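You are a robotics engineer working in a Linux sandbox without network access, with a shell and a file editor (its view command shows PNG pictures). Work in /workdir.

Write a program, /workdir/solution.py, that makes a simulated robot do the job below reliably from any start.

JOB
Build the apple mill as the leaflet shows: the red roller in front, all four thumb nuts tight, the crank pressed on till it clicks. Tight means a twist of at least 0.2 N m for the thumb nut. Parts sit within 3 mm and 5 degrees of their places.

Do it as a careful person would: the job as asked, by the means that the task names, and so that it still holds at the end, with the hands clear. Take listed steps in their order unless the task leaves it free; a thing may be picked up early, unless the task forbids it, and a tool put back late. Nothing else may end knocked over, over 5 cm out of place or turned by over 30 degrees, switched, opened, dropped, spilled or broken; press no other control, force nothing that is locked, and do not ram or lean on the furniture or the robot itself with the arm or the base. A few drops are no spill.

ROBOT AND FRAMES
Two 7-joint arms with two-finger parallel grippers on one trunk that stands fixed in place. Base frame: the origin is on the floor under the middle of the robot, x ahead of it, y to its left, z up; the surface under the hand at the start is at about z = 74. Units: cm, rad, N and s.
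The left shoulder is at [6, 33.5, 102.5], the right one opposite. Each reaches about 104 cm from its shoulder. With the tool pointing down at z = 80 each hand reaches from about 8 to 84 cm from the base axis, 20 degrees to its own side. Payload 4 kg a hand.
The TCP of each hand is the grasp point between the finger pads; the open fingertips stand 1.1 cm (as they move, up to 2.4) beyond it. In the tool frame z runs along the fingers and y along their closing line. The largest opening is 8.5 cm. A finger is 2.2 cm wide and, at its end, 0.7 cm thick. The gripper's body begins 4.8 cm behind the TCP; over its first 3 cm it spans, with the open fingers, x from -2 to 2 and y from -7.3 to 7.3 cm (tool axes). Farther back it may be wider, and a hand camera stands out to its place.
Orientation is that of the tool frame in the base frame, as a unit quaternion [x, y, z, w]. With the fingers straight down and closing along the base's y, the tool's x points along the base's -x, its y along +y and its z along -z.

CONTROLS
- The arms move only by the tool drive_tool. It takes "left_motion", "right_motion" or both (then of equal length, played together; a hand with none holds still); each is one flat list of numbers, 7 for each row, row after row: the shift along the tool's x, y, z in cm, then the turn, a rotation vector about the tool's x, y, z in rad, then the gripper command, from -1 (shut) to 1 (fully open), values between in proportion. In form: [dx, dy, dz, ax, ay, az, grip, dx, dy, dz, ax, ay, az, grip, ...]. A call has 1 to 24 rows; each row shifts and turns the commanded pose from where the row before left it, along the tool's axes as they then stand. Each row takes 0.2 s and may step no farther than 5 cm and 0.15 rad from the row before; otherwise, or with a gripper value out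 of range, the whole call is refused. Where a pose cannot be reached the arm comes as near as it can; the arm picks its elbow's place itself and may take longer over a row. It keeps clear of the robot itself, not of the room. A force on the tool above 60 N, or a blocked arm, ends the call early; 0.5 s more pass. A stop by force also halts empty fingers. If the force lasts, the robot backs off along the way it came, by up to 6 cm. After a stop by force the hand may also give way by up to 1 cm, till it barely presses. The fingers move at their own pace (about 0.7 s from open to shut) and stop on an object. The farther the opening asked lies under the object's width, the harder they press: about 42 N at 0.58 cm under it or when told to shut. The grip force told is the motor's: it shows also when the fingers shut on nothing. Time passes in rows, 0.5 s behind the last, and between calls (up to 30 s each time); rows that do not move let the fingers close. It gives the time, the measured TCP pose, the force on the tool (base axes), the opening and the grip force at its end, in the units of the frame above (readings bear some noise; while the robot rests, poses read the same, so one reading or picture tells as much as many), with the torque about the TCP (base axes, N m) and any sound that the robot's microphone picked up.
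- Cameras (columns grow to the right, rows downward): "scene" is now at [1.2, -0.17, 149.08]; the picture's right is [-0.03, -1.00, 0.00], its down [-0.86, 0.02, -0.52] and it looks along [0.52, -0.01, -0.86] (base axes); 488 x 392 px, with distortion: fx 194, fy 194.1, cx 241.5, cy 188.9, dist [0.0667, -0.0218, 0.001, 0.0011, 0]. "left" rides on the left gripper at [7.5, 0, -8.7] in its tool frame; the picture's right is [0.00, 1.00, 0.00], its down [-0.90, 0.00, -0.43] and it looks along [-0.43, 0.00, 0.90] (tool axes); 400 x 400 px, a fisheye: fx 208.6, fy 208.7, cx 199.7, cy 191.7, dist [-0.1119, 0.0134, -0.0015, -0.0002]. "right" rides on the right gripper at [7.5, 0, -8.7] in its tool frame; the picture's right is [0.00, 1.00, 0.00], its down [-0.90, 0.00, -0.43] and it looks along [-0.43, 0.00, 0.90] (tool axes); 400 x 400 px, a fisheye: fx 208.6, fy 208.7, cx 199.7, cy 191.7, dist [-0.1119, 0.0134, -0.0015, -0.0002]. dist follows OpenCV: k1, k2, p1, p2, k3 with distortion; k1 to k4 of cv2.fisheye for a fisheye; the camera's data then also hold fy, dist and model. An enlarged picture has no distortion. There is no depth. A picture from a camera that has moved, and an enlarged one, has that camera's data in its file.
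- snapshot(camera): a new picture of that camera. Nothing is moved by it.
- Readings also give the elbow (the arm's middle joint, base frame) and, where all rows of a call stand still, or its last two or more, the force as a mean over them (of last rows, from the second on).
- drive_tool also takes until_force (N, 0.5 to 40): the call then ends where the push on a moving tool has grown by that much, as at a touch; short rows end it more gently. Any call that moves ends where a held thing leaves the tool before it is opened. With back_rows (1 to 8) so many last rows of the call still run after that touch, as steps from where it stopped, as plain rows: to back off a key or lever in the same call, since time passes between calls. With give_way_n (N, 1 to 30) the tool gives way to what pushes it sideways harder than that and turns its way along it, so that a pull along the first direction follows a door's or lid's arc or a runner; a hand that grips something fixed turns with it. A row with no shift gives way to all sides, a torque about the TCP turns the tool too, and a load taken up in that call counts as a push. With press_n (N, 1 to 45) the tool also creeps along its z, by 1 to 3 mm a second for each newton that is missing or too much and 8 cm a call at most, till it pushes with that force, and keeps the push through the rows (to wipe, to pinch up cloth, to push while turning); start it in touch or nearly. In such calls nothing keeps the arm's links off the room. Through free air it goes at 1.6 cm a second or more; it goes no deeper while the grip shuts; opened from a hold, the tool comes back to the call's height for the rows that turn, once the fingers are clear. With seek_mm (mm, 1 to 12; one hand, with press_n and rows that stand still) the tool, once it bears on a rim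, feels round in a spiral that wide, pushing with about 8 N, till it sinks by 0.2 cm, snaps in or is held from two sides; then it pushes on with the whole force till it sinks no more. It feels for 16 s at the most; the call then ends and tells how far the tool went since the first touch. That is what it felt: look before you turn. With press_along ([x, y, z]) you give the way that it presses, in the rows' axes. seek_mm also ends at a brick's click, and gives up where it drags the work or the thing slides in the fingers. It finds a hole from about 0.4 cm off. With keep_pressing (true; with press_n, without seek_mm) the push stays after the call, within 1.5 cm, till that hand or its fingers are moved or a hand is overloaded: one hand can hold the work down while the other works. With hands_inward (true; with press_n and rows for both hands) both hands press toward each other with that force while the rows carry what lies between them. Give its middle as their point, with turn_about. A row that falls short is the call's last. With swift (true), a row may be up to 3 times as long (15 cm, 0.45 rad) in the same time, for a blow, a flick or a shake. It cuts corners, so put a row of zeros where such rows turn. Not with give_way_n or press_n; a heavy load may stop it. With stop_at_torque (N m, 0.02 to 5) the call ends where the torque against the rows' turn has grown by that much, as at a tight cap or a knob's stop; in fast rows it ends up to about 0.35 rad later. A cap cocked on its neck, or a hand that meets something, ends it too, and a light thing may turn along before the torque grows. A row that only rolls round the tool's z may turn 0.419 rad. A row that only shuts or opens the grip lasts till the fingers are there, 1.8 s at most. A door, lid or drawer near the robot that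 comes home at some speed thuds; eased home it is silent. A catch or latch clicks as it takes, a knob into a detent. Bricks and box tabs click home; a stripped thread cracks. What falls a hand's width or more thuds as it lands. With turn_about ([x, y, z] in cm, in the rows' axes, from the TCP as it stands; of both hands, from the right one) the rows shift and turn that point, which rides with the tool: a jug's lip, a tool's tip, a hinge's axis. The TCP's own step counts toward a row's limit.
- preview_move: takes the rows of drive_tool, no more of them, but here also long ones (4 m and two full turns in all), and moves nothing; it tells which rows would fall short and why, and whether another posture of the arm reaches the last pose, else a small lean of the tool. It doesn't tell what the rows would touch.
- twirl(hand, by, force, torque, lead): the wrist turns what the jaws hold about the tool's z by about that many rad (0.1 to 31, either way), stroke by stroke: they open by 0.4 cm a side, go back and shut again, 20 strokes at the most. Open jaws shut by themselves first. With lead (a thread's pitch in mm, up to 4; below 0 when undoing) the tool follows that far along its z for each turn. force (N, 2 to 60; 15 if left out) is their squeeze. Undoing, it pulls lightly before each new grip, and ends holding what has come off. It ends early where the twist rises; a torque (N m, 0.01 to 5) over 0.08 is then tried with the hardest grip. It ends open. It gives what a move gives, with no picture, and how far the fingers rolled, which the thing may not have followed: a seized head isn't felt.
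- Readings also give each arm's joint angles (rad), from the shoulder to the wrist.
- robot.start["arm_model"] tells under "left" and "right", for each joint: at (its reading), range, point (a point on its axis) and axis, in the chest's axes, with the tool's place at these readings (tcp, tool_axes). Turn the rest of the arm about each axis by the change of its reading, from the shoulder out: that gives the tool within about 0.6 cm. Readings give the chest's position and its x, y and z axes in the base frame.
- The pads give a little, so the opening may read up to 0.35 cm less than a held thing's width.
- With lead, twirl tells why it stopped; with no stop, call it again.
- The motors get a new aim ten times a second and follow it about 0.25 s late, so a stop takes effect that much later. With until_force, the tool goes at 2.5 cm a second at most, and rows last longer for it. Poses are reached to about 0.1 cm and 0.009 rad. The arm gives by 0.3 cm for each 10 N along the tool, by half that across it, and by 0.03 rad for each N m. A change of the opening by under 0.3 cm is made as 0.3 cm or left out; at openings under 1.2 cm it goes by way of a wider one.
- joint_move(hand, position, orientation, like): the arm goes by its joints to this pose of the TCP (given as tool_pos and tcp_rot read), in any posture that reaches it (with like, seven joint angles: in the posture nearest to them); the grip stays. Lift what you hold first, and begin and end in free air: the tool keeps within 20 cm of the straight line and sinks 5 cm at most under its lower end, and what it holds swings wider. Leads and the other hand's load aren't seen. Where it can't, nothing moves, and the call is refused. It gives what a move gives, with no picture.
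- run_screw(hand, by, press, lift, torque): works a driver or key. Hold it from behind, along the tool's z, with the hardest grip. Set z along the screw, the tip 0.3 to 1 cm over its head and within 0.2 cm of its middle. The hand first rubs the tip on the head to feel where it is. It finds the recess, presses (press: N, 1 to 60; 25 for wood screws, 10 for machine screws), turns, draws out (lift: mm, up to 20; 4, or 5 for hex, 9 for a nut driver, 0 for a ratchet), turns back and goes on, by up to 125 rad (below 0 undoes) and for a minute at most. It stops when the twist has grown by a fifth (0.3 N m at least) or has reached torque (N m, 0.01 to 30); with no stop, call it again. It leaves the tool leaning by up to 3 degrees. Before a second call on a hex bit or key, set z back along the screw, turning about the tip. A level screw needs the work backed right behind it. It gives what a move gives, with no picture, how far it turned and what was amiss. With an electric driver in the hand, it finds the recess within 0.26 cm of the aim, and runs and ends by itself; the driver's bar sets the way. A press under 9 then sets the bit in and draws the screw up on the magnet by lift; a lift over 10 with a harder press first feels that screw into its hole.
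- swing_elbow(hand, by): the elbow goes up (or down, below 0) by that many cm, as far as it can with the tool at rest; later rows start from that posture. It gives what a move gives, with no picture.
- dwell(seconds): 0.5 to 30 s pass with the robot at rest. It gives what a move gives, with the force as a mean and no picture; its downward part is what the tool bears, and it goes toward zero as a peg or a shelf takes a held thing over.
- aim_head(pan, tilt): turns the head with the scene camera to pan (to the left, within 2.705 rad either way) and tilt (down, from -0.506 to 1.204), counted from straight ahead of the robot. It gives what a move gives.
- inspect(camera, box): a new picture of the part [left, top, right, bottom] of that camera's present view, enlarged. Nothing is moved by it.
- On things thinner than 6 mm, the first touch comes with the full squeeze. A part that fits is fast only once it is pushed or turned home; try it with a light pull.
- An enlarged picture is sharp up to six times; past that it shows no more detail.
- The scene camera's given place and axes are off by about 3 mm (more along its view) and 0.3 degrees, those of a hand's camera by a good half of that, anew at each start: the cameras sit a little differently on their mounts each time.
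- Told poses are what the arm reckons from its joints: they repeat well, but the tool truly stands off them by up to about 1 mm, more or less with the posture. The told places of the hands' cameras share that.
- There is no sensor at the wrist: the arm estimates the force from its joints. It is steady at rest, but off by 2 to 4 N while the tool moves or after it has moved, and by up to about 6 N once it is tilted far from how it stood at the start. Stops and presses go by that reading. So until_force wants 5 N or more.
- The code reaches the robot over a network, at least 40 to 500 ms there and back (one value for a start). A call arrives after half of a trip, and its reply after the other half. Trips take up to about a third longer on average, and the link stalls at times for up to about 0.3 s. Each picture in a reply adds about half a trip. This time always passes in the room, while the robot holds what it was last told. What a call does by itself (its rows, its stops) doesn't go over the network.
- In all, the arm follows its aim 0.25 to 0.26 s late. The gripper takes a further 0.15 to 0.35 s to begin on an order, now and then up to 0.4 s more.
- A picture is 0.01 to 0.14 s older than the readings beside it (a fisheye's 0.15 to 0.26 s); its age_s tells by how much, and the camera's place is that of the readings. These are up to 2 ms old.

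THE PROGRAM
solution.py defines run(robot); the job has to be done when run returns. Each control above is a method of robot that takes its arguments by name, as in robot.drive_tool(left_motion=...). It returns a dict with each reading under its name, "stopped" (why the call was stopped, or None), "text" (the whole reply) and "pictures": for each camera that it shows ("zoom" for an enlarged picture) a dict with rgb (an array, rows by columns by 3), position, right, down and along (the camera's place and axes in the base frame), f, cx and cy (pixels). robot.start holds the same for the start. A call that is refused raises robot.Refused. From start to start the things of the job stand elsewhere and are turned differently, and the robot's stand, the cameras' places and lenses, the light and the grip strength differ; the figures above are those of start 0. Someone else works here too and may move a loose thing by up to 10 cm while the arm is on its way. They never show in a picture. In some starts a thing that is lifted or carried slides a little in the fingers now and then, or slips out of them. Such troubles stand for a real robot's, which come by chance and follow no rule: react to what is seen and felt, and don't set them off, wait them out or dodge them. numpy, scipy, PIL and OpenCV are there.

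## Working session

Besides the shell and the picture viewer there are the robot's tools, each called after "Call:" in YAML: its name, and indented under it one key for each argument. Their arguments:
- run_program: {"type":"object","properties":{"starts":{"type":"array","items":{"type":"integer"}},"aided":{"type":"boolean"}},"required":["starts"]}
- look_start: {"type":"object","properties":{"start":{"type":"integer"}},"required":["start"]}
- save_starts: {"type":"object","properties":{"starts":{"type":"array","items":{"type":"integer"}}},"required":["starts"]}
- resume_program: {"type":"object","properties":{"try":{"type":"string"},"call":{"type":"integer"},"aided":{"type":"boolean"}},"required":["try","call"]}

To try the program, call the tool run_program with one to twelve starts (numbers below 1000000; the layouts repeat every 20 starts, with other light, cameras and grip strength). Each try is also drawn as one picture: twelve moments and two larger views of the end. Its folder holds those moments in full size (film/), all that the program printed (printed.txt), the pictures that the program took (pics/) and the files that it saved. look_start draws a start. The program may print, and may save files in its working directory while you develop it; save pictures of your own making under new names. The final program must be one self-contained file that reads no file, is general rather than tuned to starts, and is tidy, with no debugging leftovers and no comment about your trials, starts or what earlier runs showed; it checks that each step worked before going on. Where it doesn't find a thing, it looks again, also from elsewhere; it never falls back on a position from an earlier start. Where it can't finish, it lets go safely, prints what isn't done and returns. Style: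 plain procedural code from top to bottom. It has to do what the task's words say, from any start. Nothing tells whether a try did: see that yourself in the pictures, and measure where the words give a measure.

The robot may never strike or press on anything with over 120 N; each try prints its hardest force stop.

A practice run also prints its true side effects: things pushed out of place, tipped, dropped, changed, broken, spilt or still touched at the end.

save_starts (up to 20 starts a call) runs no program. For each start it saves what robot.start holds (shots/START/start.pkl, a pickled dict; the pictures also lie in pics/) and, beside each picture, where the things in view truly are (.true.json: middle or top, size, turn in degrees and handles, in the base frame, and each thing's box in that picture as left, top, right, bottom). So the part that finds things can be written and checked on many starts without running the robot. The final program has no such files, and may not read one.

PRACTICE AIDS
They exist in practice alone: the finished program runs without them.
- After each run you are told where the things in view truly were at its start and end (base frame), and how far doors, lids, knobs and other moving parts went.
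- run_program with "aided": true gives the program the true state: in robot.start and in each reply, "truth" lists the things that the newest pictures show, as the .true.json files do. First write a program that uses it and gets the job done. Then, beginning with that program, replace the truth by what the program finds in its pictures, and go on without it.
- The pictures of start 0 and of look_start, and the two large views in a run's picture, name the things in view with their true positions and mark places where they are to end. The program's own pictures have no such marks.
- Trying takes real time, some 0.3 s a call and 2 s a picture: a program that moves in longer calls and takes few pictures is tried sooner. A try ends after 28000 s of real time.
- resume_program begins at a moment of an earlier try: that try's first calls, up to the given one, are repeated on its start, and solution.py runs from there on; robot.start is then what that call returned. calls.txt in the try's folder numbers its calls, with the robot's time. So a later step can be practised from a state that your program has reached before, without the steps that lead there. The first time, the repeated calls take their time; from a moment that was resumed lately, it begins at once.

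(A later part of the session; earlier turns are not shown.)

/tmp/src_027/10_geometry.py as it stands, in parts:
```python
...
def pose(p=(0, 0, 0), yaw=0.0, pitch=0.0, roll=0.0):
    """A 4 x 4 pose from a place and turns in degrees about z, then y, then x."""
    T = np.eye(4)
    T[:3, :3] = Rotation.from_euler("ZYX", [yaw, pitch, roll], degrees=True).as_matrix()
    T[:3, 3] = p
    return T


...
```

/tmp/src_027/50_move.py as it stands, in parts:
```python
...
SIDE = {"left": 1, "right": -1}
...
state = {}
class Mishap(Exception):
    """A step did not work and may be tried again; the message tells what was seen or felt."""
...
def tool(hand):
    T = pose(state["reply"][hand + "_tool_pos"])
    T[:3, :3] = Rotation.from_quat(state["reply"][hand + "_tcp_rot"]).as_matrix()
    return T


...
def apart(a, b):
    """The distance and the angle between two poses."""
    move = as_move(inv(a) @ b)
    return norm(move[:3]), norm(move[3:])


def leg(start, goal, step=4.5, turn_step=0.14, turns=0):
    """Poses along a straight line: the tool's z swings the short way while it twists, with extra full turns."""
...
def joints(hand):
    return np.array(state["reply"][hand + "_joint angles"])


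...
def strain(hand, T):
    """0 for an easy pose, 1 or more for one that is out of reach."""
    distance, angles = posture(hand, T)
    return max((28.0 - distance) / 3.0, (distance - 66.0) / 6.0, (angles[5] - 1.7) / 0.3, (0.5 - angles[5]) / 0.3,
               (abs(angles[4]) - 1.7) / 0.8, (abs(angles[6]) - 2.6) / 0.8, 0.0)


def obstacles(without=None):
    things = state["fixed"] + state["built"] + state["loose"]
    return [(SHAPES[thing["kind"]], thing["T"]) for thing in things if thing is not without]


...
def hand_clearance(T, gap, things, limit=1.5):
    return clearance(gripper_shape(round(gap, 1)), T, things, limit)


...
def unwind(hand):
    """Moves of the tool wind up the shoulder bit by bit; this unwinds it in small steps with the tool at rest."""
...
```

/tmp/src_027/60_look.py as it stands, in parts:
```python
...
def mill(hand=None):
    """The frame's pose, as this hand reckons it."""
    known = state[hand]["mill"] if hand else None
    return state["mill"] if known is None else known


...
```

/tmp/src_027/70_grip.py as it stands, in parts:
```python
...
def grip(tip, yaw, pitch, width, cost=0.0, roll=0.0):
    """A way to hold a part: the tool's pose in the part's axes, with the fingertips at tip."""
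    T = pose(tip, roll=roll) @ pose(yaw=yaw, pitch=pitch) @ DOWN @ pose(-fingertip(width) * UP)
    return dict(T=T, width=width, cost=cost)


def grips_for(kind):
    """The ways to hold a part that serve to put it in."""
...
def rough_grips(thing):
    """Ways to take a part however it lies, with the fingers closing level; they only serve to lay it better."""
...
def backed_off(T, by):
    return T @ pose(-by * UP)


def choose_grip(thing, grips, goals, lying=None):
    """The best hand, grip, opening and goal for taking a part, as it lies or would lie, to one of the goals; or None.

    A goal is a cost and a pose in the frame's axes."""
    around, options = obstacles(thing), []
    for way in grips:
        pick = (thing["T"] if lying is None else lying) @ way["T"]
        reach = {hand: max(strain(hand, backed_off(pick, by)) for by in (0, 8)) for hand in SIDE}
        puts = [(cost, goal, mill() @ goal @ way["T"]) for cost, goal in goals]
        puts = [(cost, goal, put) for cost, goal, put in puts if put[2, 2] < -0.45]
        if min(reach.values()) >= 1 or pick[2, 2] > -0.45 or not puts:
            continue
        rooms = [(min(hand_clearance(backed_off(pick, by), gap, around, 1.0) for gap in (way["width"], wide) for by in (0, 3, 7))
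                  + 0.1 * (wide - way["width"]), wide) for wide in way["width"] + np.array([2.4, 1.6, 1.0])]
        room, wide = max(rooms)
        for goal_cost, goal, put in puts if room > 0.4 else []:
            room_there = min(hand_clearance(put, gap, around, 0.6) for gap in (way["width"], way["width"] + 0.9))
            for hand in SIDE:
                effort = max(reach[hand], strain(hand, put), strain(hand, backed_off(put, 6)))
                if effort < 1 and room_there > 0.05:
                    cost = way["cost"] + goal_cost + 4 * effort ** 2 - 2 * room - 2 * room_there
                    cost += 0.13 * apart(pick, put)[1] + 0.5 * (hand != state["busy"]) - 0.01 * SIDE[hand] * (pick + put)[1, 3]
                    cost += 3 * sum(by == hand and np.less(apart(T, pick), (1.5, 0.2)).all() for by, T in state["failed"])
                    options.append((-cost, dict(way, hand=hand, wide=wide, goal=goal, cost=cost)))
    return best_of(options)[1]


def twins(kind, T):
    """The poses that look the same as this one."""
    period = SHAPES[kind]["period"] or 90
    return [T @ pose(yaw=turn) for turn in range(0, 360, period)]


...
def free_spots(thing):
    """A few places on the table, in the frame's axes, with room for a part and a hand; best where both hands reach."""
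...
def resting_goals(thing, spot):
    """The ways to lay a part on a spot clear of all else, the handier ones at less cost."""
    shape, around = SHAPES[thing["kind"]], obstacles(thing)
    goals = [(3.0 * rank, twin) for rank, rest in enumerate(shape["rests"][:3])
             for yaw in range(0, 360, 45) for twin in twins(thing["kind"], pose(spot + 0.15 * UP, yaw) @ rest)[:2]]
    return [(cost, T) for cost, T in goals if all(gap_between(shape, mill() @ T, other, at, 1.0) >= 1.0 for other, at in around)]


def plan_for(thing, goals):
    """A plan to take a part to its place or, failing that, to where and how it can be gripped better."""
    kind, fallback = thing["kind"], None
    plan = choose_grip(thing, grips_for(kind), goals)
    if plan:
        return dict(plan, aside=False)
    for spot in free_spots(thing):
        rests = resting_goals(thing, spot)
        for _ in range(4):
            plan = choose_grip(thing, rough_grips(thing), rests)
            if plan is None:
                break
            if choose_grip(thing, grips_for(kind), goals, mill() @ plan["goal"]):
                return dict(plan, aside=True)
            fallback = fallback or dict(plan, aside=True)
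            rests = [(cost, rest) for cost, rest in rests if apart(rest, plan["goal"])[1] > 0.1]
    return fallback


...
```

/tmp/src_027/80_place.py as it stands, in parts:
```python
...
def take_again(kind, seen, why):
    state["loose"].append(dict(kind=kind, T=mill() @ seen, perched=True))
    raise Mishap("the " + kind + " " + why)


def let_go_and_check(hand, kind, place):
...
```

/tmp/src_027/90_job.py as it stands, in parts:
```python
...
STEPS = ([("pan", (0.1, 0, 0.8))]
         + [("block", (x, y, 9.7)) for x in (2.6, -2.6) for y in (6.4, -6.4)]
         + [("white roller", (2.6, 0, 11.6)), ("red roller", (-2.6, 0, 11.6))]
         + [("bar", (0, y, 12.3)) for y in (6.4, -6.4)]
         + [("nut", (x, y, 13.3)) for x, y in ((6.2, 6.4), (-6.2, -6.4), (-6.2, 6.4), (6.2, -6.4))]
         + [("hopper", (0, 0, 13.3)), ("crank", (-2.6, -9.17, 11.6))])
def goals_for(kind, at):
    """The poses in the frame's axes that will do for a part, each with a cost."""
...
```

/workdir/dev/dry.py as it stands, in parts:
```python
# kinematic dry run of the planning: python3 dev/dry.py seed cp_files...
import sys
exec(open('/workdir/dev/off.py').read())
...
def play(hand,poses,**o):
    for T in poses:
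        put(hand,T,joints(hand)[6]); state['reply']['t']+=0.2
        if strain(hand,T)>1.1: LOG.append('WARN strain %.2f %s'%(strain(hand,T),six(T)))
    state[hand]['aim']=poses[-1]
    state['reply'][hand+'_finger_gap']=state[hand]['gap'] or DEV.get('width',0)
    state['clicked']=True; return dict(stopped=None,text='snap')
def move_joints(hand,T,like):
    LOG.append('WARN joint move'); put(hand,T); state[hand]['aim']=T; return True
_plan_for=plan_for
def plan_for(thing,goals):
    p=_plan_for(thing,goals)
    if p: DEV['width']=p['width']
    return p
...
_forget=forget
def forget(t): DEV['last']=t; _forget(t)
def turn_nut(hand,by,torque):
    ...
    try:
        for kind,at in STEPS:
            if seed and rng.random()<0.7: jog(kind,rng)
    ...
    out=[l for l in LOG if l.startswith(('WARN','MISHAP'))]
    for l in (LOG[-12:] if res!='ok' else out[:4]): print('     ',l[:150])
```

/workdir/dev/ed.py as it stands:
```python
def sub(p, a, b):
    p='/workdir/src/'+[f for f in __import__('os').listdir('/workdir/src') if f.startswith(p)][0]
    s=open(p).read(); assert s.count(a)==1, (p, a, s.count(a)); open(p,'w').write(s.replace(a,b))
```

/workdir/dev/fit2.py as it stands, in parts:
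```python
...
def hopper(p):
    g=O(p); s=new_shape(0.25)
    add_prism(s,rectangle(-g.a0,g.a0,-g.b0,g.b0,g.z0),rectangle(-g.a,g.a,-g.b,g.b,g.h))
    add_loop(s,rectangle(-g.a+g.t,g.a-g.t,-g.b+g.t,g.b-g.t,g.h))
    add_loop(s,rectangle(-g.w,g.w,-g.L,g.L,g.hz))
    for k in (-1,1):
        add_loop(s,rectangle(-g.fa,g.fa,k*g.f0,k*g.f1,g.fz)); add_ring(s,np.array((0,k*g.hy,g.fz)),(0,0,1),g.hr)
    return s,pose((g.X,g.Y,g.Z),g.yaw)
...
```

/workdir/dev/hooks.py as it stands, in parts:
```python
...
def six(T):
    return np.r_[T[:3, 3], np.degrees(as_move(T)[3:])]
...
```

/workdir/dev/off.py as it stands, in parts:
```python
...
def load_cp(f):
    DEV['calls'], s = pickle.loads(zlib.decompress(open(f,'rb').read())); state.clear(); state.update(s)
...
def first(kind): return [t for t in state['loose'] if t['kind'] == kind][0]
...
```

```bash
cd /workdir && awk -F'[[|]' '$2>=470 && $2<=600' runs/027_start38/log.txt | grep -v -E "joint_move|wide|frame" | cut -c1-200 | head -70
```

```text
[470|1320]     twirl | fingers rolled: 15.708 / strokes: 6
[472|1321] placed nut [0.73 0.75 0.74] [-0.    0.04  0.39] [ 0.87 -0.34  0.01] TRUE [-0.06  0.1  -0.32] yaw -57.0 tilt 0
[474|1363]     twirl | fingers rolled: 5.411 / strokes: 4 / stopped: the twist at the wrist rose to the torque asked for
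[476|1364] placed nut [0.9 0.9 0.9] [ 0.04 -0.    0.15] [ 0.17  0.07 -0.  ] TRUE [-0.06  0.04 -0.08] yaw -9.0 tilt 0
[478|1378]     twirl | fingers rolled: 0.017 / strokes: 2 / stopped: the twist at the wrist rose to the torque asked for
[479|1379] CHECKPOINT nut
[479|1379] plan nut left  [  0.     0.     2.9  173.87 -46.59   0.  ] 5.05 -3.1
[484|1388] look nut [0.56 0.56 0.26 0.22] [-0.12 -0.05  0.   -0.    0.    0.  ]
[487|1396] gripped 2.67 2.65 [-0.02  0.04  0.02 -0.36 -0.02  0.02]
[502|1412] held 0.7 [ 0.   -0.01  0.    0.05  0.04 -0.  ] TRUE [ 0.03  0.32 -0.23] yaw 22.0 tilt 1
[502|1412] off [ 0.15  0.01  0.17 -0.71  0.41 -0.03]
[505|1415] held 0.77 [ 0.   -0.01  0.    0.01  0.08 -0.  ] TRUE [ 0.04  0.34 -0.22] yaw 22.0 tilt 0
[505|1415] off [-0.03 -0.03 -0.02 -0.22 -0.09 -0.03]
[507|1418]     drive_tool | stopped in row 6 (left hand): TOUCH
[507|1418] down [-0.05  0.06  0.79 -0.36 -0.3  -0.19] [-0.9 -0.5  3.5]
[509|1424] pulled 0.0 [-2.19 -0.93 -2.15  1.15 -0.74  1.42  2.  ]
[511|1486]     twirl | fingers rolled: 13.614 / strokes: 5
[513|1487] placed nut [0.78 0.25 0.78] [0.03 0.07 0.65] [ 0.28 -0.54 -0.02] TRUE [-0.03  0.14 -0.28] yaw 147.0 tilt 0
[515|1561]     twirl | fingers rolled: 15.359 / strokes: 6
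[517|1562] placed nut [0.8 0.8 0.8] [-0.07  0.01  0.4 ] [ 0.36 -0.64  0.04] TRUE [-0.04  0.14 -0.34] yaw -10.0 tilt 0
[519|1605]     twirl | fingers rolled: 5.864 / strokes: 4 / stopped: the twist at the wrist rose to the torque asked for
[521|1606] placed nut [0.86 0.86 0.86] [-0.09 -0.05  0.25] [ 0.2  -0.08  0.06] TRUE [-0.05  0.06 -0.18] yaw 9.0 tilt 0
[523|1619]     twirl | fingers rolled: 0.017 / strokes: 2 / stopped: the twist at the wrist rose to the torque asked for
[525|1620] placed nut [0.81 0.81 0.81] [-0.09 -0.02  0.21] [ 0.13 -0.14  0.05] TRUE [-0.02  0.05 -0.14] yaw 7.0 tilt 0
[527|1634]     twirl | fingers rolled: 0.017 / strokes: 2 / stopped: the twist at the wrist rose to the torque asked for
[529|1635] placed nut [0.81 0.81 0.81] [-0.08 -0.01  0.22] [ 0.12 -0.19  0.06] TRUE [-0.02  0.06 -0.15] yaw 4.0 tilt 0
[531|1701]     twirl | fingers rolled: -14.137 / strokes: 5
[532|1772]     twirl | fingers rolled: -12.566 / strokes: 5
[533|1841]     twirl | fingers rolled: -12.566 / strokes: 5 / stopped: it has come off its thread and is still held
[533|1841] MISHAP the nut did not come tight
[538|1854]     drive_tool | stopped in row 10 (left hand): TOUCH
[540|1857] plan nut left  [  0.     0.     2.9  155.88 -90.     0.  ] 5.05 -3.1
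[544|1863] look nut [0.65 0.64 0.25 0.15] [-0.07  0.16  0.    0.    0.   -0.  ]
[547|1870] gripped 2.67 2.65 [ 0.01 -0.02 -0.02 -0.14  0.21 -0.4 ]
[562|1887] held 0.72 [ 0.01 -0.01  0.    0.04  0.09 -0.  ] TRUE [ 0.07  0.23 -0.15] yaw -7.0 tilt 0
[562|1887] off [ 0.25 -0.11  0.23 -0.14  0.11 -0.08]
[565|1890] held 0.73 [ 0.01 -0.01  0.    0.03  0.08 -0.  ] TRUE [ 0.09  0.27 -0.16] yaw -7.0 tilt 0
[565|1890] off [-0.03  0.02 -0.01 -0.11  0.13 -0.12]
[567|1893]     drive_tool | stopped in row 7 (left hand): TOUCH
[567|1893] down [-0.01  0.04  0.79 -0.11  0.13 -0.12] [-0.4 -1.5  4.4]
[569|1900] pulled 0.0 [-2.22 -0.9  -2.26  1.15 -0.66  1.37  2.47]
[571|1960]     twirl | fingers rolled: 13.09 / strokes: 5
[573|1961] placed nut [0.75 0.24 0.75] [0.04 0.1  0.7 ] [ 0.3  -0.66 -0.02] TRUE [-0.03  0.13 -0.32] yaw 146.0 tilt 0
[575|2022]     twirl | fingers rolled: 12.566 / strokes: 5
[577|2023] placed nut [0.75 0.76 0.75] [0.02 0.04 0.49] [ 0.35 -0.78 -0.01] TRUE [-0.02  0.15 -0.32] yaw 149.0 tilt 0
[579|2089]     twirl | fingers rolled: 9.407 / strokes: 6 / stopped: the twist at the wrist rose to the torque asked for
[581|2090] placed nut [0.81 0.81 0.81] [0.08 0.04 0.26] [-0.39 -0.59  0.1 ] TRUE [ 0.07  0.15 -0.19] yaw -30.0 tilt 0
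[583|2104]     twirl | fingers rolled: 0.017 / strokes: 2 / stopped: the twist at the wrist rose to the torque asked for
[585|2104] placed nut [0.74 0.74 0.74] [0.06 0.02 0.24] [-0.51 -0.71  0.03] TRUE [ 0.09  0.18 -0.17] yaw -33.0 tilt 0
[587|2118]     twirl | fingers rolled: 0.017 / strokes: 2 / stopped: the twist at the wrist rose to the torque asked for
[589|2119] placed nut [0.78 0.78 0.77] [0.05 0.02 0.22] [-0.43 -0.66  0.05] TRUE [ 0.08  0.14 -0.15] yaw -35.0 tilt 0
[591|2198]     twirl | fingers rolled: -15.533 / strokes: 6
[592|2269]     twirl | fingers rolled: -12.566 / strokes: 5
[593|2338]     twirl | fingers rolled: -12.566 / strokes: 5 / stopped: it has come off its thread and is still held
[593|2338] MISHAP the nut did not come tight
[598|2352]     drive_tool | stopped in row 10 (left hand): TOUCH
[600|2355] plan nut left  [  0.    0.    2.9   0.  180.    0. ] 5.05 -3.1
```

```bash
cd /workdir && for s in 21 22 23 25 26 27 29 30 32 35 36 38; do echo == $s; grep -E "placed (hopper|pan)" -B1 runs/027_start$s/log.txt | grep -v "^--" | paste - - | sed 's/\[[0-9]*|[0-9]*\]//2' | cut -c1-215; done; grep -h -B3 "CHECKPOINT nut" runs/027_start*/log.txt | grep "placed nut" | sed 's/.*\] \[\(.*\)\] \[.*TRUE \[.*/\1/' | awk '{print $3}' | sort -n | tr '\n' ' '
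```

```text
== 21
[101|209]    frame [ 0.01 -0.01 -0.03]	 placed pan [0.68 0.69 0.65 0.29] [ 0.03 -0.06 -0.08] [-0.16  1.1   0.1 ] TRUE [-0.14  0.05  0.11] yaw -90.0 tilt 0
[505|1724]    frame [ 0.02 -0.01 -0.  ]	 placed hopper [0.82 0.82 0.81 0.82] [-0.02 -0.18 -0.02] [-0.46  1.08 -0.19] TRUE [-0.03 -0.06  0.08] yaw -90.0 tilt 0
== 22
[102|196]    frame [-0.01 -0.01  0.03]	 placed pan [0.63 0.61 0.48 0.23] [ 0.13  0.01 -0.1 ] [0.89 0.9  0.08] TRUE [-0.28  0.11  0.04] yaw -90.0 tilt 0
[470|1560]    frame [0.03 0.03 0.  ]	 placed hopper [0.89 0.89 0.89 0.7 ] [-0.05 -0.25  0.03] [-0.6  -0.07  0.45] TRUE [-0.02  0.05 -0.01] yaw 90.0 tilt 0
[492|1590]    frame [ 0.03 -0.02  0.  ]	 placed hopper [0.76 0.73 0.7  0.83] [-0.04 -0.03  0.05] [-0.6  -1.19  0.16] TRUE [ 0.06  0.08 -0.03] yaw 90.0 tilt 0
== 23
[100|176]    frame [ 0.04  0.15 -0.02]	 placed pan [0.64 0.55 0.38 0.46] [ 0.07 -0.04 -0.03] [ 0.04 -0.2   0.11] TRUE [-0.07 -0.16  0.1 ] yaw -90.0 tilt 0
[479|1508]    frame [-0.02 -0.01 -0.  ]	 placed hopper [0.82 0.84 0.85 0.79] [0.04 0.   0.14] [-0.58  0.21  0.08] TRUE [-0.03 -0.01 -0.  ] yaw 90.0 tilt 0
== 25
[109|219]    frame [-0.04 -0.    0.01]	 placed pan [0.58 0.57 0.55 0.24] [ 0.18 -0.03 -0.03] [0.2  0.18 0.28] TRUE [-0.22  0.1  -0.02] yaw -90.0 tilt 0
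[496|1638]    frame [ 0.01 -0.01 -0.  ]	 placed hopper [0.84 0.83 0.85 0.85] [-0.   -0.    0.09] [-0.41  0.33 -0.37] TRUE [ 0.01  0.03 -0.07] yaw -90.0 tilt 0
== 26
[95|180]    frame [-0.09 -0.05  0.02]	 placed pan [0.57 0.55 0.46 0.36] [ 0.07  0.02 -0.02] [ 0.64 -0.52  0.84] TRUE [-0.1  -0.11  0.02] yaw -90.0 tilt 0
[483|1584]    frame [-0.   -0.01  0.  ]	 placed hopper [0.74 0.74 0.74 0.73] [0.05 0.02 0.11] [-0.31 -0.05  0.26] TRUE [0.01 0.02 0.  ] yaw -90.0 tilt 0
== 27
[114|259]    frame [-0.   -0.01  0.04]	 placed pan [0.66 0.66 0.62 0.46] [ 0.17 -0.04 -0.06] [0.5  0.24 0.2 ] TRUE [-0.23 -0.02  0.05] yaw -90.0 tilt 0
[537|1897]    frame [ 0.01  0.   -0.  ]	 placed hopper [0.7  0.83 0.83 0.78] [ 0.01 -0.12  0.11] [ 0.62 -0.14  0.13] TRUE [-0.02  0.05 -0.09] yaw -90.0 tilt 0
== 29
[92|164]    frame [ 0.02  0.01 -0.02]	 placed pan [0.6  0.59 0.49 0.51] [ 0.12 -0.02 -0.03] [-0.32  0.39 -0.2 ] TRUE [-0.19 -0.04  0.1 ] yaw -90.0 tilt 0
[464|1492]    frame [ 0.01  0.13 -0.  ]	 placed hopper [0.71 0.83 0.81 0.71] [ 0.03 -0.33  0.08] [-0.51  0.37  0.07] TRUE [ 0.04 -0.04 -0.02] yaw 90.0 tilt 0
[489|1533]    frame [ 0.01 -0.03 -0.  ]	 placed hopper [0.72 0.74 0.79 0.79] [-0.06  0.02 -0.02] [-0.66 -1.18  0.48] TRUE [0.06 0.06 0.08] yaw 91.0 tilt 0
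== 30
[101|181]    frame [-0.02 -0.04  0.  ]	 placed pan [0.75 0.66 0.6  0.32] [ 0.05 -0.02 -0.11] [1.06 0.15 0.48] TRUE [-0.23  0.03  0.27] yaw -90.0 tilt 0
[480|1516]    frame [ 0.01 -0.    0.  ]	 placed hopper [0.7  0.7  0.69 0.67] [ 0.02 -0.17  0.03] [-0.61 -1.04 -0.15] TRUE [0.19 0.02 0.01] yaw -90.0 tilt 0
== 32
[92|164]    frame [ 0.02 -0.02 -0.01]	 placed pan [0.87 0.87 0.83 0.76] [ 0.03 -0.01 -0.  ] [0.28 0.11 0.04] TRUE [-0.15 -0.02 -0.01] yaw -90.0 tilt 0
[473|1484]    frame [-0.01  0.01  0.  ]	 placed hopper [0.73 0.71 0.69 0.67] [0.02 0.03 0.19] [-0.63  0.78 -0.13] TRUE [ 0.14 -0.05 -0.14] yaw 90.0 tilt 0
== 35
[97|185]    frame [-0.02 -0.03  0.01]	 placed pan [0.61 0.63 0.61 0.3 ] [ 0.21  0.01 -0.05] [-0.04  0.3   0.13] TRUE [-0.3  -0.03  0.1 ] yaw -90.0 tilt 0
[128|231]    frame [-0.03 -0.01  0.01]	 placed pan [0.61 0.59 0.57 0.28] [ 0.19 -0.09 -0.04] [0.46 0.15 0.24] TRUE [-0.26 -0.01  0.1 ] yaw -90.0 tilt 0
[156|278]    frame [0.05 0.02 0.03]	 placed pan [0.87 0.86 0.85 0.39] [0.02 0.02 0.05] [0.12 0.31 0.04] TRUE [-0.18 -0.07 -0.02] yaw -90.0 tilt 0
[581|1717]    frame [ 0.   -0.16  0.  ]	 placed hopper [0.86 0.85 0.85 0.82] [-0.01  0.3   0.16] [-0.63 -0.05 -0.14] TRUE [-0.02 -0.04 -0.11] yaw -90.0 tilt 0
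[618|1761]    frame [ 0.   -0.01  0.  ]	 placed hopper [0.68 0.8  0.85 0.79] [0.   0.11 0.24] [-0.63 -0.17 -0.02] TRUE [ 0.05  0.01 -0.19] yaw -90.0 tilt 0
== 36
[97|199]    frame [-0.04 -0.02  0.02]	 placed pan [0.65 0.59 0.55 0.32] [-0.02 -0.13 -0.09] [0.07 0.29 0.01] TRUE [-0.06  0.07  0.06] yaw -90.0 tilt 0
[476|1625]    frame [-0.01 -0.01 -0.  ]	 placed hopper [0.75 0.7  0.72 0.74] [ 0.02 -0.    0.03] [-0.55 -1.59 -0.09] TRUE [ 0.15  0.02 -0.01] yaw 90.0 tilt 0
== 38
[99|186]    frame [ 0.01 -0.    0.02]	 placed pan [0.75 0.59 0.36 0.48] [ 0.08  0.02 -0.04] [ 0.25 -0.35  0.49] TRUE [-0.14  0.06  0.07] yaw -90.0 tilt 0
[862|4136]    frame [-0.01 -0.21  0.  ]	 placed hopper [0.84 0.83 0.79 0.8 ] [-0.01  0.3   0.13] [-0.69 -0.26 -0.36] TRUE [ 0.09  0.01 -0.04] yaw 90.0 tilt 0
[904|4198]    frame [ 0.03 -0.04 -0.  ]	 placed hopper [0.88 0.88 0.87 0.9 ] [0.03 0.02 0.35] [-0.41 -0.26 -0.61] TRUE [ 0.03  0.11 -0.3 ] yaw 90.0 tilt 0
[943|4256]    frame [0.04 0.06 0.  ]	 placed hopper [0.85 0.85 0.84 0.84] [-0.01 -0.34  0.3 ] [ 0.55  0.19 -1.14] TRUE [-0.    0.18 -0.25] yaw 89.0 tilt 0
[982|4312]    frame [ 0. -0.  0.]	 placed hopper [0.89 0.88 0.88 0.88] [-0.09 -0.01  0.2 ] [-0.54  1.78 -0.46] TRUE [ 0.04  0.21 -0.15] yaw 90.0 tilt 0
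-0.04 -0.04 -0.04 -0.03 -0.03 -0.03 -0.03 -0.02 -0.02 -0.02 -0.02 -0.01 -0.01 -0.01 -0.01 -0. -0. -0. -0. 0. 0. 0.01 0.01 0.01 0.01 0.01 0.01 0.01 0.01 0.02 0.02 0.02 0.02 0.03 0.03 0.03 0.03 0.03 0.04 0.04 0.05 0.05 0.05 0.09 0.15 0.18 0.19 0.19 
```

```bash
cd /workdir && awk -F'[[|]' '$2>=225 && $2<=512' runs/027_start38/log.txt | grep -E "joint_move|plan|pulled" | cut -c1-130 | head -60; grep -h pulled runs/027_start*/log.txt | cut -d'[' -f3 | awk '{ if ($2<0 || $3>1 || $3<-1) print }' | head
```

```text
[232|426] plan red roller left  [   0.      0.      1.16  127.28 -127.28   -0.  ] 6.9 -3.3
[244|448]     joint_move | q [ 1.7   0.46  0.99  2.25  1.18  0.21 -0.42]
[245|450]     joint_move | q [ 1.4   0.35  0.57  2.24  1.36  0.42 -0.58]
[246|452]     joint_move | q [ 1.07  0.33  0.15  2.23  1.44  0.57 -0.64]
[256|465] plan bar right  [   0.      0.      3.52  127.28 -127.28   -0.  ] 3.2 -2.3
[258|472]     joint_move | q [ 0.95 -0.39  1.49  1.57  0.39  1.61  1.24]
[259|475]     joint_move | q [ 0.17  0.15  1.37  1.57 -0.15  1.54  1.9 ]
[260|477]     joint_move | q [-0.16  0.09  0.93  1.56 -0.07  1.53  1.79]
[261|479]     joint_move | q [-0.5   0.07  0.54  1.55 -0.04  1.53  1.74]
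[262|481]     joint_move | q [-0.82  0.07  0.19  1.54 -0.02  1.53  1.71]
[265|489]     joint_move | q [ 0.41  0.96  0.19  0.94 -0.16  1.25 -1.87]
[287|520] plan bar right  [   0.      0.      3.52  127.28 -127.28   -0.  ] 3.2 -3.6
[290|530]     joint_move | q [ 0.44  0.89 -0.02  0.9   0.02  1.36  1.04]
[312|572] plan nut left  [  0.     0.     2.9  155.88  90.     0.  ] 5.05 -2.9
[314|584]     joint_move | q [-0.66  0.07  0.37  1.55 -0.02  1.53  1.72]
[315|586]     joint_move | q [-0.96  0.07  0.04  1.54  0.    1.53  1.69]
[318|594]     joint_move | q [-1.52 -0.99 -1.58  1.88 -1.02  1.39 -0.84]
[319|594]     joint_move | q [-1.52 -0.99 -1.58  1.88 -1.02  1.39 -0.84]
[320|595]     joint_move | q [-1.52 -0.99 -1.58  1.88 -1.02  1.39 -0.84]
[321|596]     joint_move | q [-1.52 -0.99 -1.58  1.88 -1.02  1.39 -0.84]
[322|597]     joint_move | q [-1.52 -0.99 -1.58  1.88 -1.02  1.39 -0.84]
[323|598]     joint_move | q [-1.52 -0.99 -1.58  1.88 -1.02  1.39 -0.84]
[324|599]     joint_move | q [-1.52 -0.99 -1.58  1.88 -1.02  1.39 -0.84]
[325|599]     joint_move | q [-1.52 -0.99 -1.58  1.88 -1.02  1.39 -0.84]
[336|616]     joint_move | q [-2.2  -0.98 -1.7   1.33 -0.97  1.6  -0.69]
[337|617]     joint_move | q [-2.2  -0.98 -1.7   1.33 -0.97  1.6  -0.69]
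[338|618]     joint_move | q [-2.2  -0.99 -1.68  1.33 -0.98  1.61 -0.68]
[339|618]     joint_move | q [-2.2  -0.99 -1.68  1.33 -0.98  1.61 -0.68]
[340|619]     joint_move | q [-2.2  -0.99 -1.68  1.33 -0.98  1.61 -0.68]
[341|620]     joint_move | q [-2.2  -0.99 -1.68  1.33 -0.98  1.61 -0.68]
[342|621]     joint_move | q [-2.19 -1.   -1.67  1.33 -0.99  1.62 -0.68]
[343|622]     joint_move | q [-2.19 -1.   -1.67  1.33 -0.99  1.62 -0.68]
[351|640] pulled 0.01 [-2.34 -0.78 -2.24  1.4  -0.61  1.25  2.22]
[370|850] plan nut left  [  0.    0.    2.9   0.  180.    0. ] 5.05 -3.2
[372|860]     joint_move | q [-1.75 -0.78 -2.15  1.47 -0.67  1.25  2.82]
[373|861]     joint_move | q [-1.77 -0.77 -2.19  1.46 -0.64  1.24  2.8 ]
[374|862]     joint_move | q [-1.77 -0.77 -2.19  1.46 -0.64  1.24  2.8 ]
[375|863]     joint_move | q [-1.77 -0.77 -2.19  1.46 -0.64  1.24  2.8 ]
[376|864]     joint_move | q [-1.77 -0.77 -2.19  1.46 -0.64  1.24  2.8 ]
[377|864]     joint_move | q [-1.76 -0.78 -2.17  1.46 -0.66  1.25  2.81]
[378|865]     joint_move | q [-1.76 -0.78 -2.17  1.46 -0.66  1.25  2.81]
[379|866]     joint_move | q [-1.75 -0.78 -2.15  1.46 -0.67  1.25  2.82]
[391|890]     joint_move | q [-1.78 -0.88 -1.73  1.5  -0.88  1.5  -1.52]
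[392|891]     joint_move | q [-1.78 -0.9  -1.71  1.5  -0.89  1.51 -1.51]
[393|892]     joint_move | q [-1.78 -0.91 -1.7   1.5  -0.9   1.52 -1.5 ]
[394|893]     joint_move | q [-1.77 -0.92 -1.68  1.5  -0.92  1.54 -1.49]
[395|894]     joint_move | q [-1.77 -0.92 -1.68  1.5  -0.92  1.54 -1.49]
[396|895]     joint_move | q [-1.77 -0.93 -1.66  1.5  -0.93  1.55 -1.48]
[397|896]     joint_move | q [-1.77 -0.94 -1.64  1.5  -0.94  1.56 -1.47]
[398|897]     joint_move | q [-1.77 -0.94 -1.64  1.5  -0.94  1.56 -1.47]
[406|916] pulled 0.0 [-1.96 -0.7  -2.26  1.55 -0.55  1.17  1.36]
[427|1130] plan nut left  [  0.     0.     2.9  173.87 -46.59   0.  ] 5.05 -3.3
[429|1137]     joint_move | q [-1.51 -0.98 -1.68  1.57 -0.98  1.48  0.39]
[430|1138]     joint_move | q [-1.51 -0.98 -1.68  1.57 -0.98  1.48  0.39]
[431|1139]     joint_move | q [-1.51 -0.97 -1.7   1.57 -0.97  1.47  0.39]
[432|1140]     joint_move | q [-1.51 -0.97 -1.7   1.57 -0.97  1.47  0.39]
[433|1141]     joint_move | q [-1.51 -0.97 -1.7   1.57 -0.97  1.46  0.38]
[434|1142]     joint_move | q [-1.51 -0.97 -1.7   1.57 -0.97  1.46  0.38]
[435|1143]     joint_move | q [-1.51 -0.97 -1.7   1.57 -0.97  1.46  0.38]
[436|1143]     joint_move | q [-1.51 -0.97 -1.7   1.57 -0.97  1.46  0.38]
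-2.17 -1.13 -1.58  1.38 -1.13  1.65 -0.08]
-2.34 -0.78 -2.24  1.4  -0.61  1.25  2.22]
-1.96 -0.7  -2.26  1.55 -0.55  1.17  1.36]
-2.16 -0.52 -2.33  1.81 -0.43  1.    2.08]
-2.19 -0.93 -2.15  1.15 -0.74  1.42  2.  ]
-2.22 -0.9  -2.26  1.15 -0.66  1.37  2.47]
-2.23 -0.88 -2.3   1.16 -0.63  1.35  1.42]
-2.19 -0.92 -2.2   1.16 -0.71  1.39  1.46]
-2.21 -0.9  -2.25  1.16 -0.67  1.36  1.44]
-2.2  -0.9  -2.23  1.17 -0.68  1.36  1.45]
```

```bash
cd /workdir && cat > /tmp/e2.py <<'E'
import sys; sys.path.insert(0,'/workdir/dev')
from ed import sub
sub('80','''    off = (seen - place)[:3, 3]
    if norm(off[:2]) > 0.2 or abs(off[2]) > 0.33 or apart(place, seen)[1] > 0.07:
        take_again(kind, seen, "does not sit in its place")
''','''    sideways = 0.2 if kind in ("pan", "white roller", "red roller") else 0.45
    if np.any(np.abs(seen - place)[:3, 3] > (0.4, sideways, 0.42)) or apart(place, seen)[1] > 0.06:
        state["loose"].append(dict(kind=kind, T=mill() @ seen, perched=True))
        raise Mishap("the " + kind + " does not sit in its place")
''')
sub('80','''def take_again(kind, seen, why):
    state["loose"].append(dict(kind=kind, T=mill() @ seen, perched=True))
    raise Mishap("the " + kind + " " + why)


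''','')
sub('80','''def let_go_and_check(hand, kind, place):
''','''def let_go_and_check(hand, kind, place):
    """Looks whether a part has dropped into its seat; the pan and the rollers have play sideways, so that counts too."""
''')
sub('80','if stopped and rise < 0.2 and','if stopped and rise < 0.38 and')
sub('50','''    """The shortest clear way to a pose, as the poses up and across and the poses down again; None if there is none."""''',
'''    """The shortest clear way to a pose in stretches: some up and across, the last one down; none if there is no way."""''')
sub('50','''                return leg(start, a) + [a] + leg(a, b, turns=turns) + [b], leg(b, goal) + [goal]
    return None
''','''                across = np.array(leg(start, a) + [a] + leg(a, b, turns=turns))
                return [list(part) for part in np.array_split(across, len(across) // 14 + 1)] + [leg(b, goal) + [goal]]
    return []
''')
sub('50','''        for poses in way or ():
            if play(hand, poses)["stopped"]:
                raise Mishap("the arm was stopped on its way")
            arrived = apart(poses[-1], tool(hand))[0] < 1.5 and apart(poses[-1], tool(hand))[1] < 0.05
            if poses is way[0]:
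                unwind(hand)
''','''        for poses in way:
            if play(hand, poses + poses[-1:])["stopped"]:
                raise Mishap("the arm was stopped on its way")
            arrived = apart(poses[-1], tool(hand))[0] < 1.5 and apart(poses[-1], tool(hand))[1] < 0.05
            if poses is not way[-1]:
                unwind(hand)
''')
sub('50','leg(b, goal) + [goal]]','leg(b, goal)]')
sub('50','if way is None or attempt > 0:','if not way or attempt > 0:')
sub('50','''        if not move_joints(hand, T, now + change * min(1.0, 0.45 / abs(now[2]))):
            return''','''        if not move_joints(hand, T, now + change * min(1.0, 0.45 / abs(now[2]))) or abs(joints(hand)[2] - now[2]) < 0.05:
            return''')
sub('70','''        flat = [grip((0.5, -1.0, 0), yaw, sense * lean, 2.6, abs(lean - 40) / 30, 90)
                for yaw, sense in ((0, -1), (180, 1)) for lean in (30, 40, 50)]
        return flat + [grip((0, -1.9, -0.45 * up), yaw, sense * up * lean, 2.6, abs(lean - 30) / 30, 90 - 90 * up)
                       for up in (1, -1) for yaw, sense in ((90, -1), (270, 1)) for lean in (22, 30)]
''','''        return [grip((0.5, -1.0, 0), yaw, sense * lean, 2.6, abs(lean - 40) / 30, 90)
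                for yaw, sense in ((0, -1), (180, 1)) for lean in (30, 40, 50)]
''')
sub('90','(abs(swing) / 60, pose(at, pitch=90 + swing)) for swing in range(-90, 91, 15)','(abs(swing) / 10, pose(at, pitch=90 + swing)) for swing in range(-30, 31, 15)')
E
python3 /tmp/e2.py; sed -i 's/for kind,at in STEPS:/for kind,at in STEPS[len(state["built"]):]:/' dev/dry.py; sed -i "s/for l in (LOG\[-12:\] if res!='ok' else out\[:4\])/for l in (LOG[-12:] if res!='ok' else out[:4]+[l for l in LOG if 'plan crank' in l and os.environ.get('V')])/; s/^import sys/import sys,os/" dev/dry.py; (V=1 timeout 550 python3 dev/dry.py 0 runs/027_start2*/cp_*hopper.bin > /tmp/d1.txt 2>&1 & V=1 timeout 550 python3 dev/dry.py 0 runs/027_start3*/cp_*hopper.bin runs/026_start{0,8,13,14,17,19}/cp_*hopper.bin > /tmp/d2.txt 2>&1; wait); cat /tmp/d1.txt /tmp/d2.txt | cut -c1-120
```

```text
027_start21 0 ok cpu 10 max 10 asides 1
      plan crank right aside [  6.82  -4.87   1.66 -97.86  95.58  42.65] 4.3 -2.5
      plan crank right  [ -0.68  -3.04   0.    29.58 110.4  110.4 ] 5.0 -2.6
027_start22 0 ok cpu 9 max 9 asides 1
      plan crank right aside [  6.81  -4.87   1.69 -97.86  95.58  42.66] 4.3 -2.5
      plan crank right  [ -0.68  -3.04   0.   -87.75  23.51 -23.51] 5.0 -2.6
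027_start23 0 ok cpu 9 max 9 asides 1
      plan crank right aside [  -0.07   -3.13    1.47 -104.11  102.21   34.94] 5.0 -2.7
      plan crank right  [ -1.01  -2.81   0.    37.89 104.09 104.09] 5.0 -3.2
027_start25 0 ok cpu 4 max 4 asides 1
      plan crank right aside [  -0.08   -2.88    1.54 -110.09  108.6    26.53] 5.0 -2.7
      plan crank right  [ -0.68  -3.04   0.    29.58 110.4  110.4 ] 5.0 -3.1
027_start26 0 ok cpu 1 max 1 asides 0
      plan crank right  [ -1.01  -2.81   0.    37.89 104.09 104.09] 5.0 -2.9
027_start27 0 ok cpu 2 max 2 asides 0
027_start30 0 ok cpu 9 max 9 asides 1
      plan crank right aside [  -0.08   -2.88    1.54 -110.09  108.6    26.53] 5.0 -2.4
      plan crank right  [ -0.68  -3.04   0.    29.58 110.4  110.4 ] 5.0 -2.2
027_start32 0 ok cpu 2 max 1 asides 0
```

```bash
cd /workdir && cat > dev/t13.py <<'E'
exec(open('/workdir/dev/off.py').read())
import sys
load_cp(glob.glob('/workdir/runs/027_start%s/cp_*hopper.bin'%sys.argv[1])[0])
state['failed']=[]
th=first('crank'); print(six(th['T']), six(inv(mill())@th['T']), six(mill()))
goals=goals_for(*STEPS[-1])
for g in grips_for('crank'):
    for c,goal in goals[2:3]:
        put=mill()@goal@g['T']; print(six(g['T']),[np.round([strain(h,put),strain(h,backed_off(put,6))],2) for h in SIDE], hand_clearance(put,3.5,obstacles(th),2))
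t=time.time(); spots=free_spots(th); print(spots,time.time()-t)
for spot in spots[:2]:
    rests=resting_goals(th,spot)
    print([ (c,bool(choose_grip(th,grips_for('crank'),goals,mill()@T))) for c,T in rests])
    t=time.time(); plan=choose_grip(th,rough_grips(th),rests); print(time.time()-t, plan and (six(plan['T']),six(plan['goal']),plan['cost']))
    plan=choose_grip(th,rough_grips(th),[r for r in rests if r[0]==0]); print(plan and (six(plan['T']),six(plan['goal']),plan['cost']))
E
timeout 250 python3 dev/t13.py 29;  timeout 250 python3 dev/t13.py 35
```

```text
[ 47.14 -40.58  75.21   2.46   2.17 -97.16] [ -6.78 -38.61   1.25   2.48   2.15 -97.11] [53.95 -1.98 73.96  0.    0.03 -0.05]
[ -0.68  -3.04   0.    29.58 110.4  110.4 ] [array([3.55, 4.3 ]), array([0.05, 0.  ])] 1.2535298994130404
[ -1.01  -2.81   0.    37.89 104.09 104.09] [array([3.09, 3.79]), array([0., 0.])] 1.2376097141985227
[-1.31 -2.51  0.   45.48 97.52 97.52] [array([2.57, 3.2 ]), array([0., 0.])] 1.2396513413962893
[ -0.68  -3.04   0.   -87.75  23.51 -23.51] [array([3.55, 4.3 ]), array([0., 0.])] 1.25352989941304
[ -1.01  -2.81   0.   -85.99  31.3  -31.3 ] [array([3.09, 3.79]), array([0., 0.])] 1.2376097141985225
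[ -1.31  -2.51   0.   -83.72  39.04 -39.04] [array([2.57, 3.2 ]), array([0., 0.])] 1.2396513413962893
[array([ -6., -38.,   0.]), array([  0., -46.,   0.]), array([  2., -32.,   0.]), array([  8., -40.,   0.])] 0.25870323181152344
[(0.0, False), (0.0, True), (0.0, True), (0.0, True), (0.0, True), (0.0, True), (0.0, True), (0.0, True), (3.0, False), (3.0, False), (3.0, False), (3.0, False), (3.0, False), (3.0, False), (3.0, False), (3.0, False), (6.0, False), (6.0, False), (6.0, False), (6.0, False), (6.0, False), (6.0, False), (6.0, False), (6.0, False)]
3.868461847305298 (array([ -0.09,  -1.2 ,   1.77,   0.  , 177.1 ,  -0.  ]), array([ -6.  , -38.  ,   1.45,   2.28,   2.28, -89.98]), np.float64(-1.26665190422664))
None
[(0.0, True), (0.0, True), (0.0, True), (0.0, True), (0.0, True), (0.0, True), (0.0, True), (0.0, True), (3.0, False), (3.0, False), (3.0, False), (3.0, False), (3.0, False), (3.0, False), (3.0, False), (3.0, False), (6.0, False), (6.0, False), (6.0, False), (6.0, False), (6.0, False), (6.0, False), (6.0, False), (6.0, False)]
2.918013095855713 (array([ -0.09,  -1.2 ,   1.77,   0.  , 177.1 ,  -0.  ]), array([  0.  , -46.  ,   1.45,   2.28,   2.28, -89.98]), np.float64(-1.3467024446518607))
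None
[  37.33  -46.68   75.21    3.65    1.18 -144.02] [ -11.74  -39.71    1.26    3.65    1.16 -144.11] [49.01 -6.95 73.96  0.01  0.01  0.09]
[ -0.68  -3.04   0.    29.58 110.4  110.4 ] [array([3.87, 4.65]), array([0.19, 0.09])] 1.2535298994130675
[ -1.01  -2.81   0.    37.89 104.09 104.09] [array([3.39, 4.11]), array([0., 0.])] 1.237609714198546
[-1.31 -2.51  0.   45.48 97.52 97.52] [array([2.84, 3.49]), array([0., 0.])] 1.239651341396316
[ -0.68  -3.04   0.   -87.75  23.51 -23.51] [array([3.87, 4.65]), array([0., 0.])] 1.253529899413068
[ -1.01  -2.81   0.   -85.99  31.3  -31.3 ] [array([3.39, 4.11]), array([0., 0.])] 1.237609714198546
[ -1.31  -2.51   0.   -83.72  39.04 -39.04] [array([2.84, 3.49]), array([0., 0.])] 1.2396513413963155
[array([ -6., -44.,   0.]), array([ -2., -34.,   0.]), array([  4., -42.,   0.]), array([  8., -32.,   0.])] 0.2515239715576172
[(0.0, True), (0.0, True), (0.0, True), (0.0, True), (0.0, True), (0.0, True), (0.0, True), (0.0, False), (3.0, False), (3.0, False), (3.0, False), (3.0, False), (3.0, False), (3.0, False), (3.0, False), (3.0, False), (6.0, False), (6.0, False), (6.0, False), (6.0, False), (6.0, False), (6.0, False), (6.0, False), (6.0, False)]
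4.268105983734131 (array([ -0.09,  -1.55,   1.69, 118.41, 117.62, -12.55]), array([  -6.  ,  -44.  ,    1.45,    3.42,    1.42, -134.96]), np.float64(-0.6368854055941334))
(array([   6.8 ,   -4.65,    1.88, -104.12,  102.21,   34.94]), array([ -6.  , -44.  ,   0.15, -84.92, -35.18,  35.18]), np.float64(0.17244594090111875))
[(0.0, False), (0.0, True), (0.0, True), (0.0, True), (0.0, True), (0.0, True), (0.0, True), (0.0, True), (3.0, False), (3.0, False), (3.0, False), (3.0, False), (3.0, False), (3.0, False), (3.0, False), (3.0, False), (6.0, False), (6.0, False), (6.0, False), (6.0, False), (6.0, False), (6.0, False), (6.0, False), (6.0, False)]
5.499550104141235 (array([ -0.09,  -1.55,   1.69, 118.41, 117.62, -12.55]), array([  -2.  ,  -34.  ,    1.45,    3.42,    1.42, -134.96]), np.float64(-0.5368227590193397))
(array([  -0.08,   -3.13,    1.51, -104.12,  102.21,   34.94]), array([ -2.  , -34.  ,   0.15, -84.92, -35.18,  35.18]), np.float64(0.9885291639831177))
```

```bash
cd /workdir && cat > /tmp/e3.py <<'E'
import sys; sys.path.insert(0,'/workdir/dev')
from ed import sub
a=open('/workdir/src/70_grip.py').read()
i=a.index('def choose_grip'); j=a.index('def twins')
a=a[:i]+'''def possible_plans(thing, lying, grips, goals):
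    """Each hand, grip, opening and goal that would take a part from the pose lying, within reach and with room.

    A goal is a cost and a pose in the frame's axes."""
    around = obstacles(thing)
    for way in grips:
        pick = lying @ way["T"]
        reach = {hand: max(strain(hand, backed_off(pick, by)) for by in (0, 8)) for hand in SIDE}
        puts = [(cost, goal, mill() @ goal @ way["T"]) for cost, goal in goals]
        puts = [(cost, goal, put) for cost, goal, put in puts if put[2, 2] < -0.45]
        if min(reach.values()) >= 1 or pick[2, 2] > -0.45 or not puts:
            continue
        rooms = [(min(hand_clearance(backed_off(pick, by), gap, around, 1.0) for gap in (way["width"], wide) for by in (0, 3, 7))
                  + 0.1 * (wide - way["width"]), wide) for wide in way["width"] + np.array([2.4, 1.6, 1.0])]
        room, wide = max(rooms)
        for goal_cost, goal, put in puts if room > 0.4 else []:
            room_there = min(hand_clearance(put, gap, around, 0.6) for gap in (way["width"], way["width"] + 0.9))
            for hand in SIDE:
                effort = max(reach[hand], strain(hand, put), strain(hand, backed_off(put, 6)))
                if effort < 1 and room_there > 0.05:
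                    cost = way["cost"] + goal_cost + 4 * effort ** 2 - 2 * room - 2 * room_there
                    cost += 0.13 * apart(pick, put)[1] + 0.5 * (hand != state["busy"]) - 0.01 * SIDE[hand] * (pick + put)[1, 3]
                    cost += 3 * sum(by == hand and np.less(apart(T, pick), (1.5, 0.2)).all() for by, T in state["failed"])
                    yield dict(way, hand=hand, wide=wide, goal=goal, cost=cost)


def best_plan(thing, grips, goals):
    return min(possible_plans(thing, thing["T"], grips, goals), key=lambda plan: plan["cost"], default=None)


'''+a[j:]
i=a.index('def plan_for'); j=a.index('def forget')
a=a[:i]+'''def plan_for(thing, goals):
    """A plan to take a part to its place; or else to lay it so that this can be done; or else just to turn it."""
    grips = grips_for(thing["kind"])
    plan = best_plan(thing, grips, goals)
    if plan:
        return dict(plan, aside=False)
    wishes = (lambda T: any(possible_plans(thing, T, grips, goals)), lambda T: apart(T, thing["T"])[1] > 1.2)
    for wish, spot in product(wishes, free_spots(thing)):
        plan = best_plan(thing, rough_grips(thing), [(cost, T) for cost, T in resting_goals(thing, spot) if wish(mill() @ T)])
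        if plan:
            return dict(plan, aside=True)
    return None


'''+a[j:]
open('/workdir/src/70_grip.py','w').write(a)
sub('90','choose_grip(thing','best_plan(thing')
E
python3 /tmp/e3.py; sed -i 's/print(.      .,l\[:150\])/print("     ",l[:150],flush=True)/' dev/dry.py; (V=1 timeout 550 python3 -u dev/dry.py 0 runs/027_start2*/cp_*hopper.bin > /tmp/d1.txt 2>&1 & V=1 timeout 550 python3 -u dev/dry.py 0 runs/027_start3*/cp_*hopper.bin runs/026_start{0,8,13,14,17,19}/cp_*hopper.bin > /tmp/d2.txt 2>&1; wait); cat /tmp/d1.txt /tmp/d2.txt | grep -v "plan crank" | cut -c1-120
```

```text
027_start21 0 ok cpu 4 max 4 asides 1
027_start22 0 ok cpu 3 max 3 asides 1
027_start23 0 ok cpu 3 max 2 asides 1
027_start25 0 ok cpu 2 max 2 asides 1
027_start26 0 ok cpu 1 max 1 asides 0
027_start27 0 ok cpu 2 max 2 asides 0
027_start29 0 ok cpu 9 max 8 asides 2
027_start30 0 ok cpu 4 max 4 asides 1
027_start32 0 ok cpu 2 max 1 asides 0
027_start35 0 ok cpu 3 max 3 asides 1
027_start36 0 ok cpu 2 max 1 asides 0
027_start38 0 ok cpu 1 max 1 asides 0
026_start0 0 ok cpu 4 max 4 asides 1
026_start8 0 ok cpu 4 max 3 asides 1
026_start13 0 ok cpu 2 max 1 asides 0
026_start14 0 ok cpu 3 max 3 asides 1
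026_start17 0 ok cpu 3 max 2 asides 1
026_start19 0 ok cpu 1 max 1 asides 0
```

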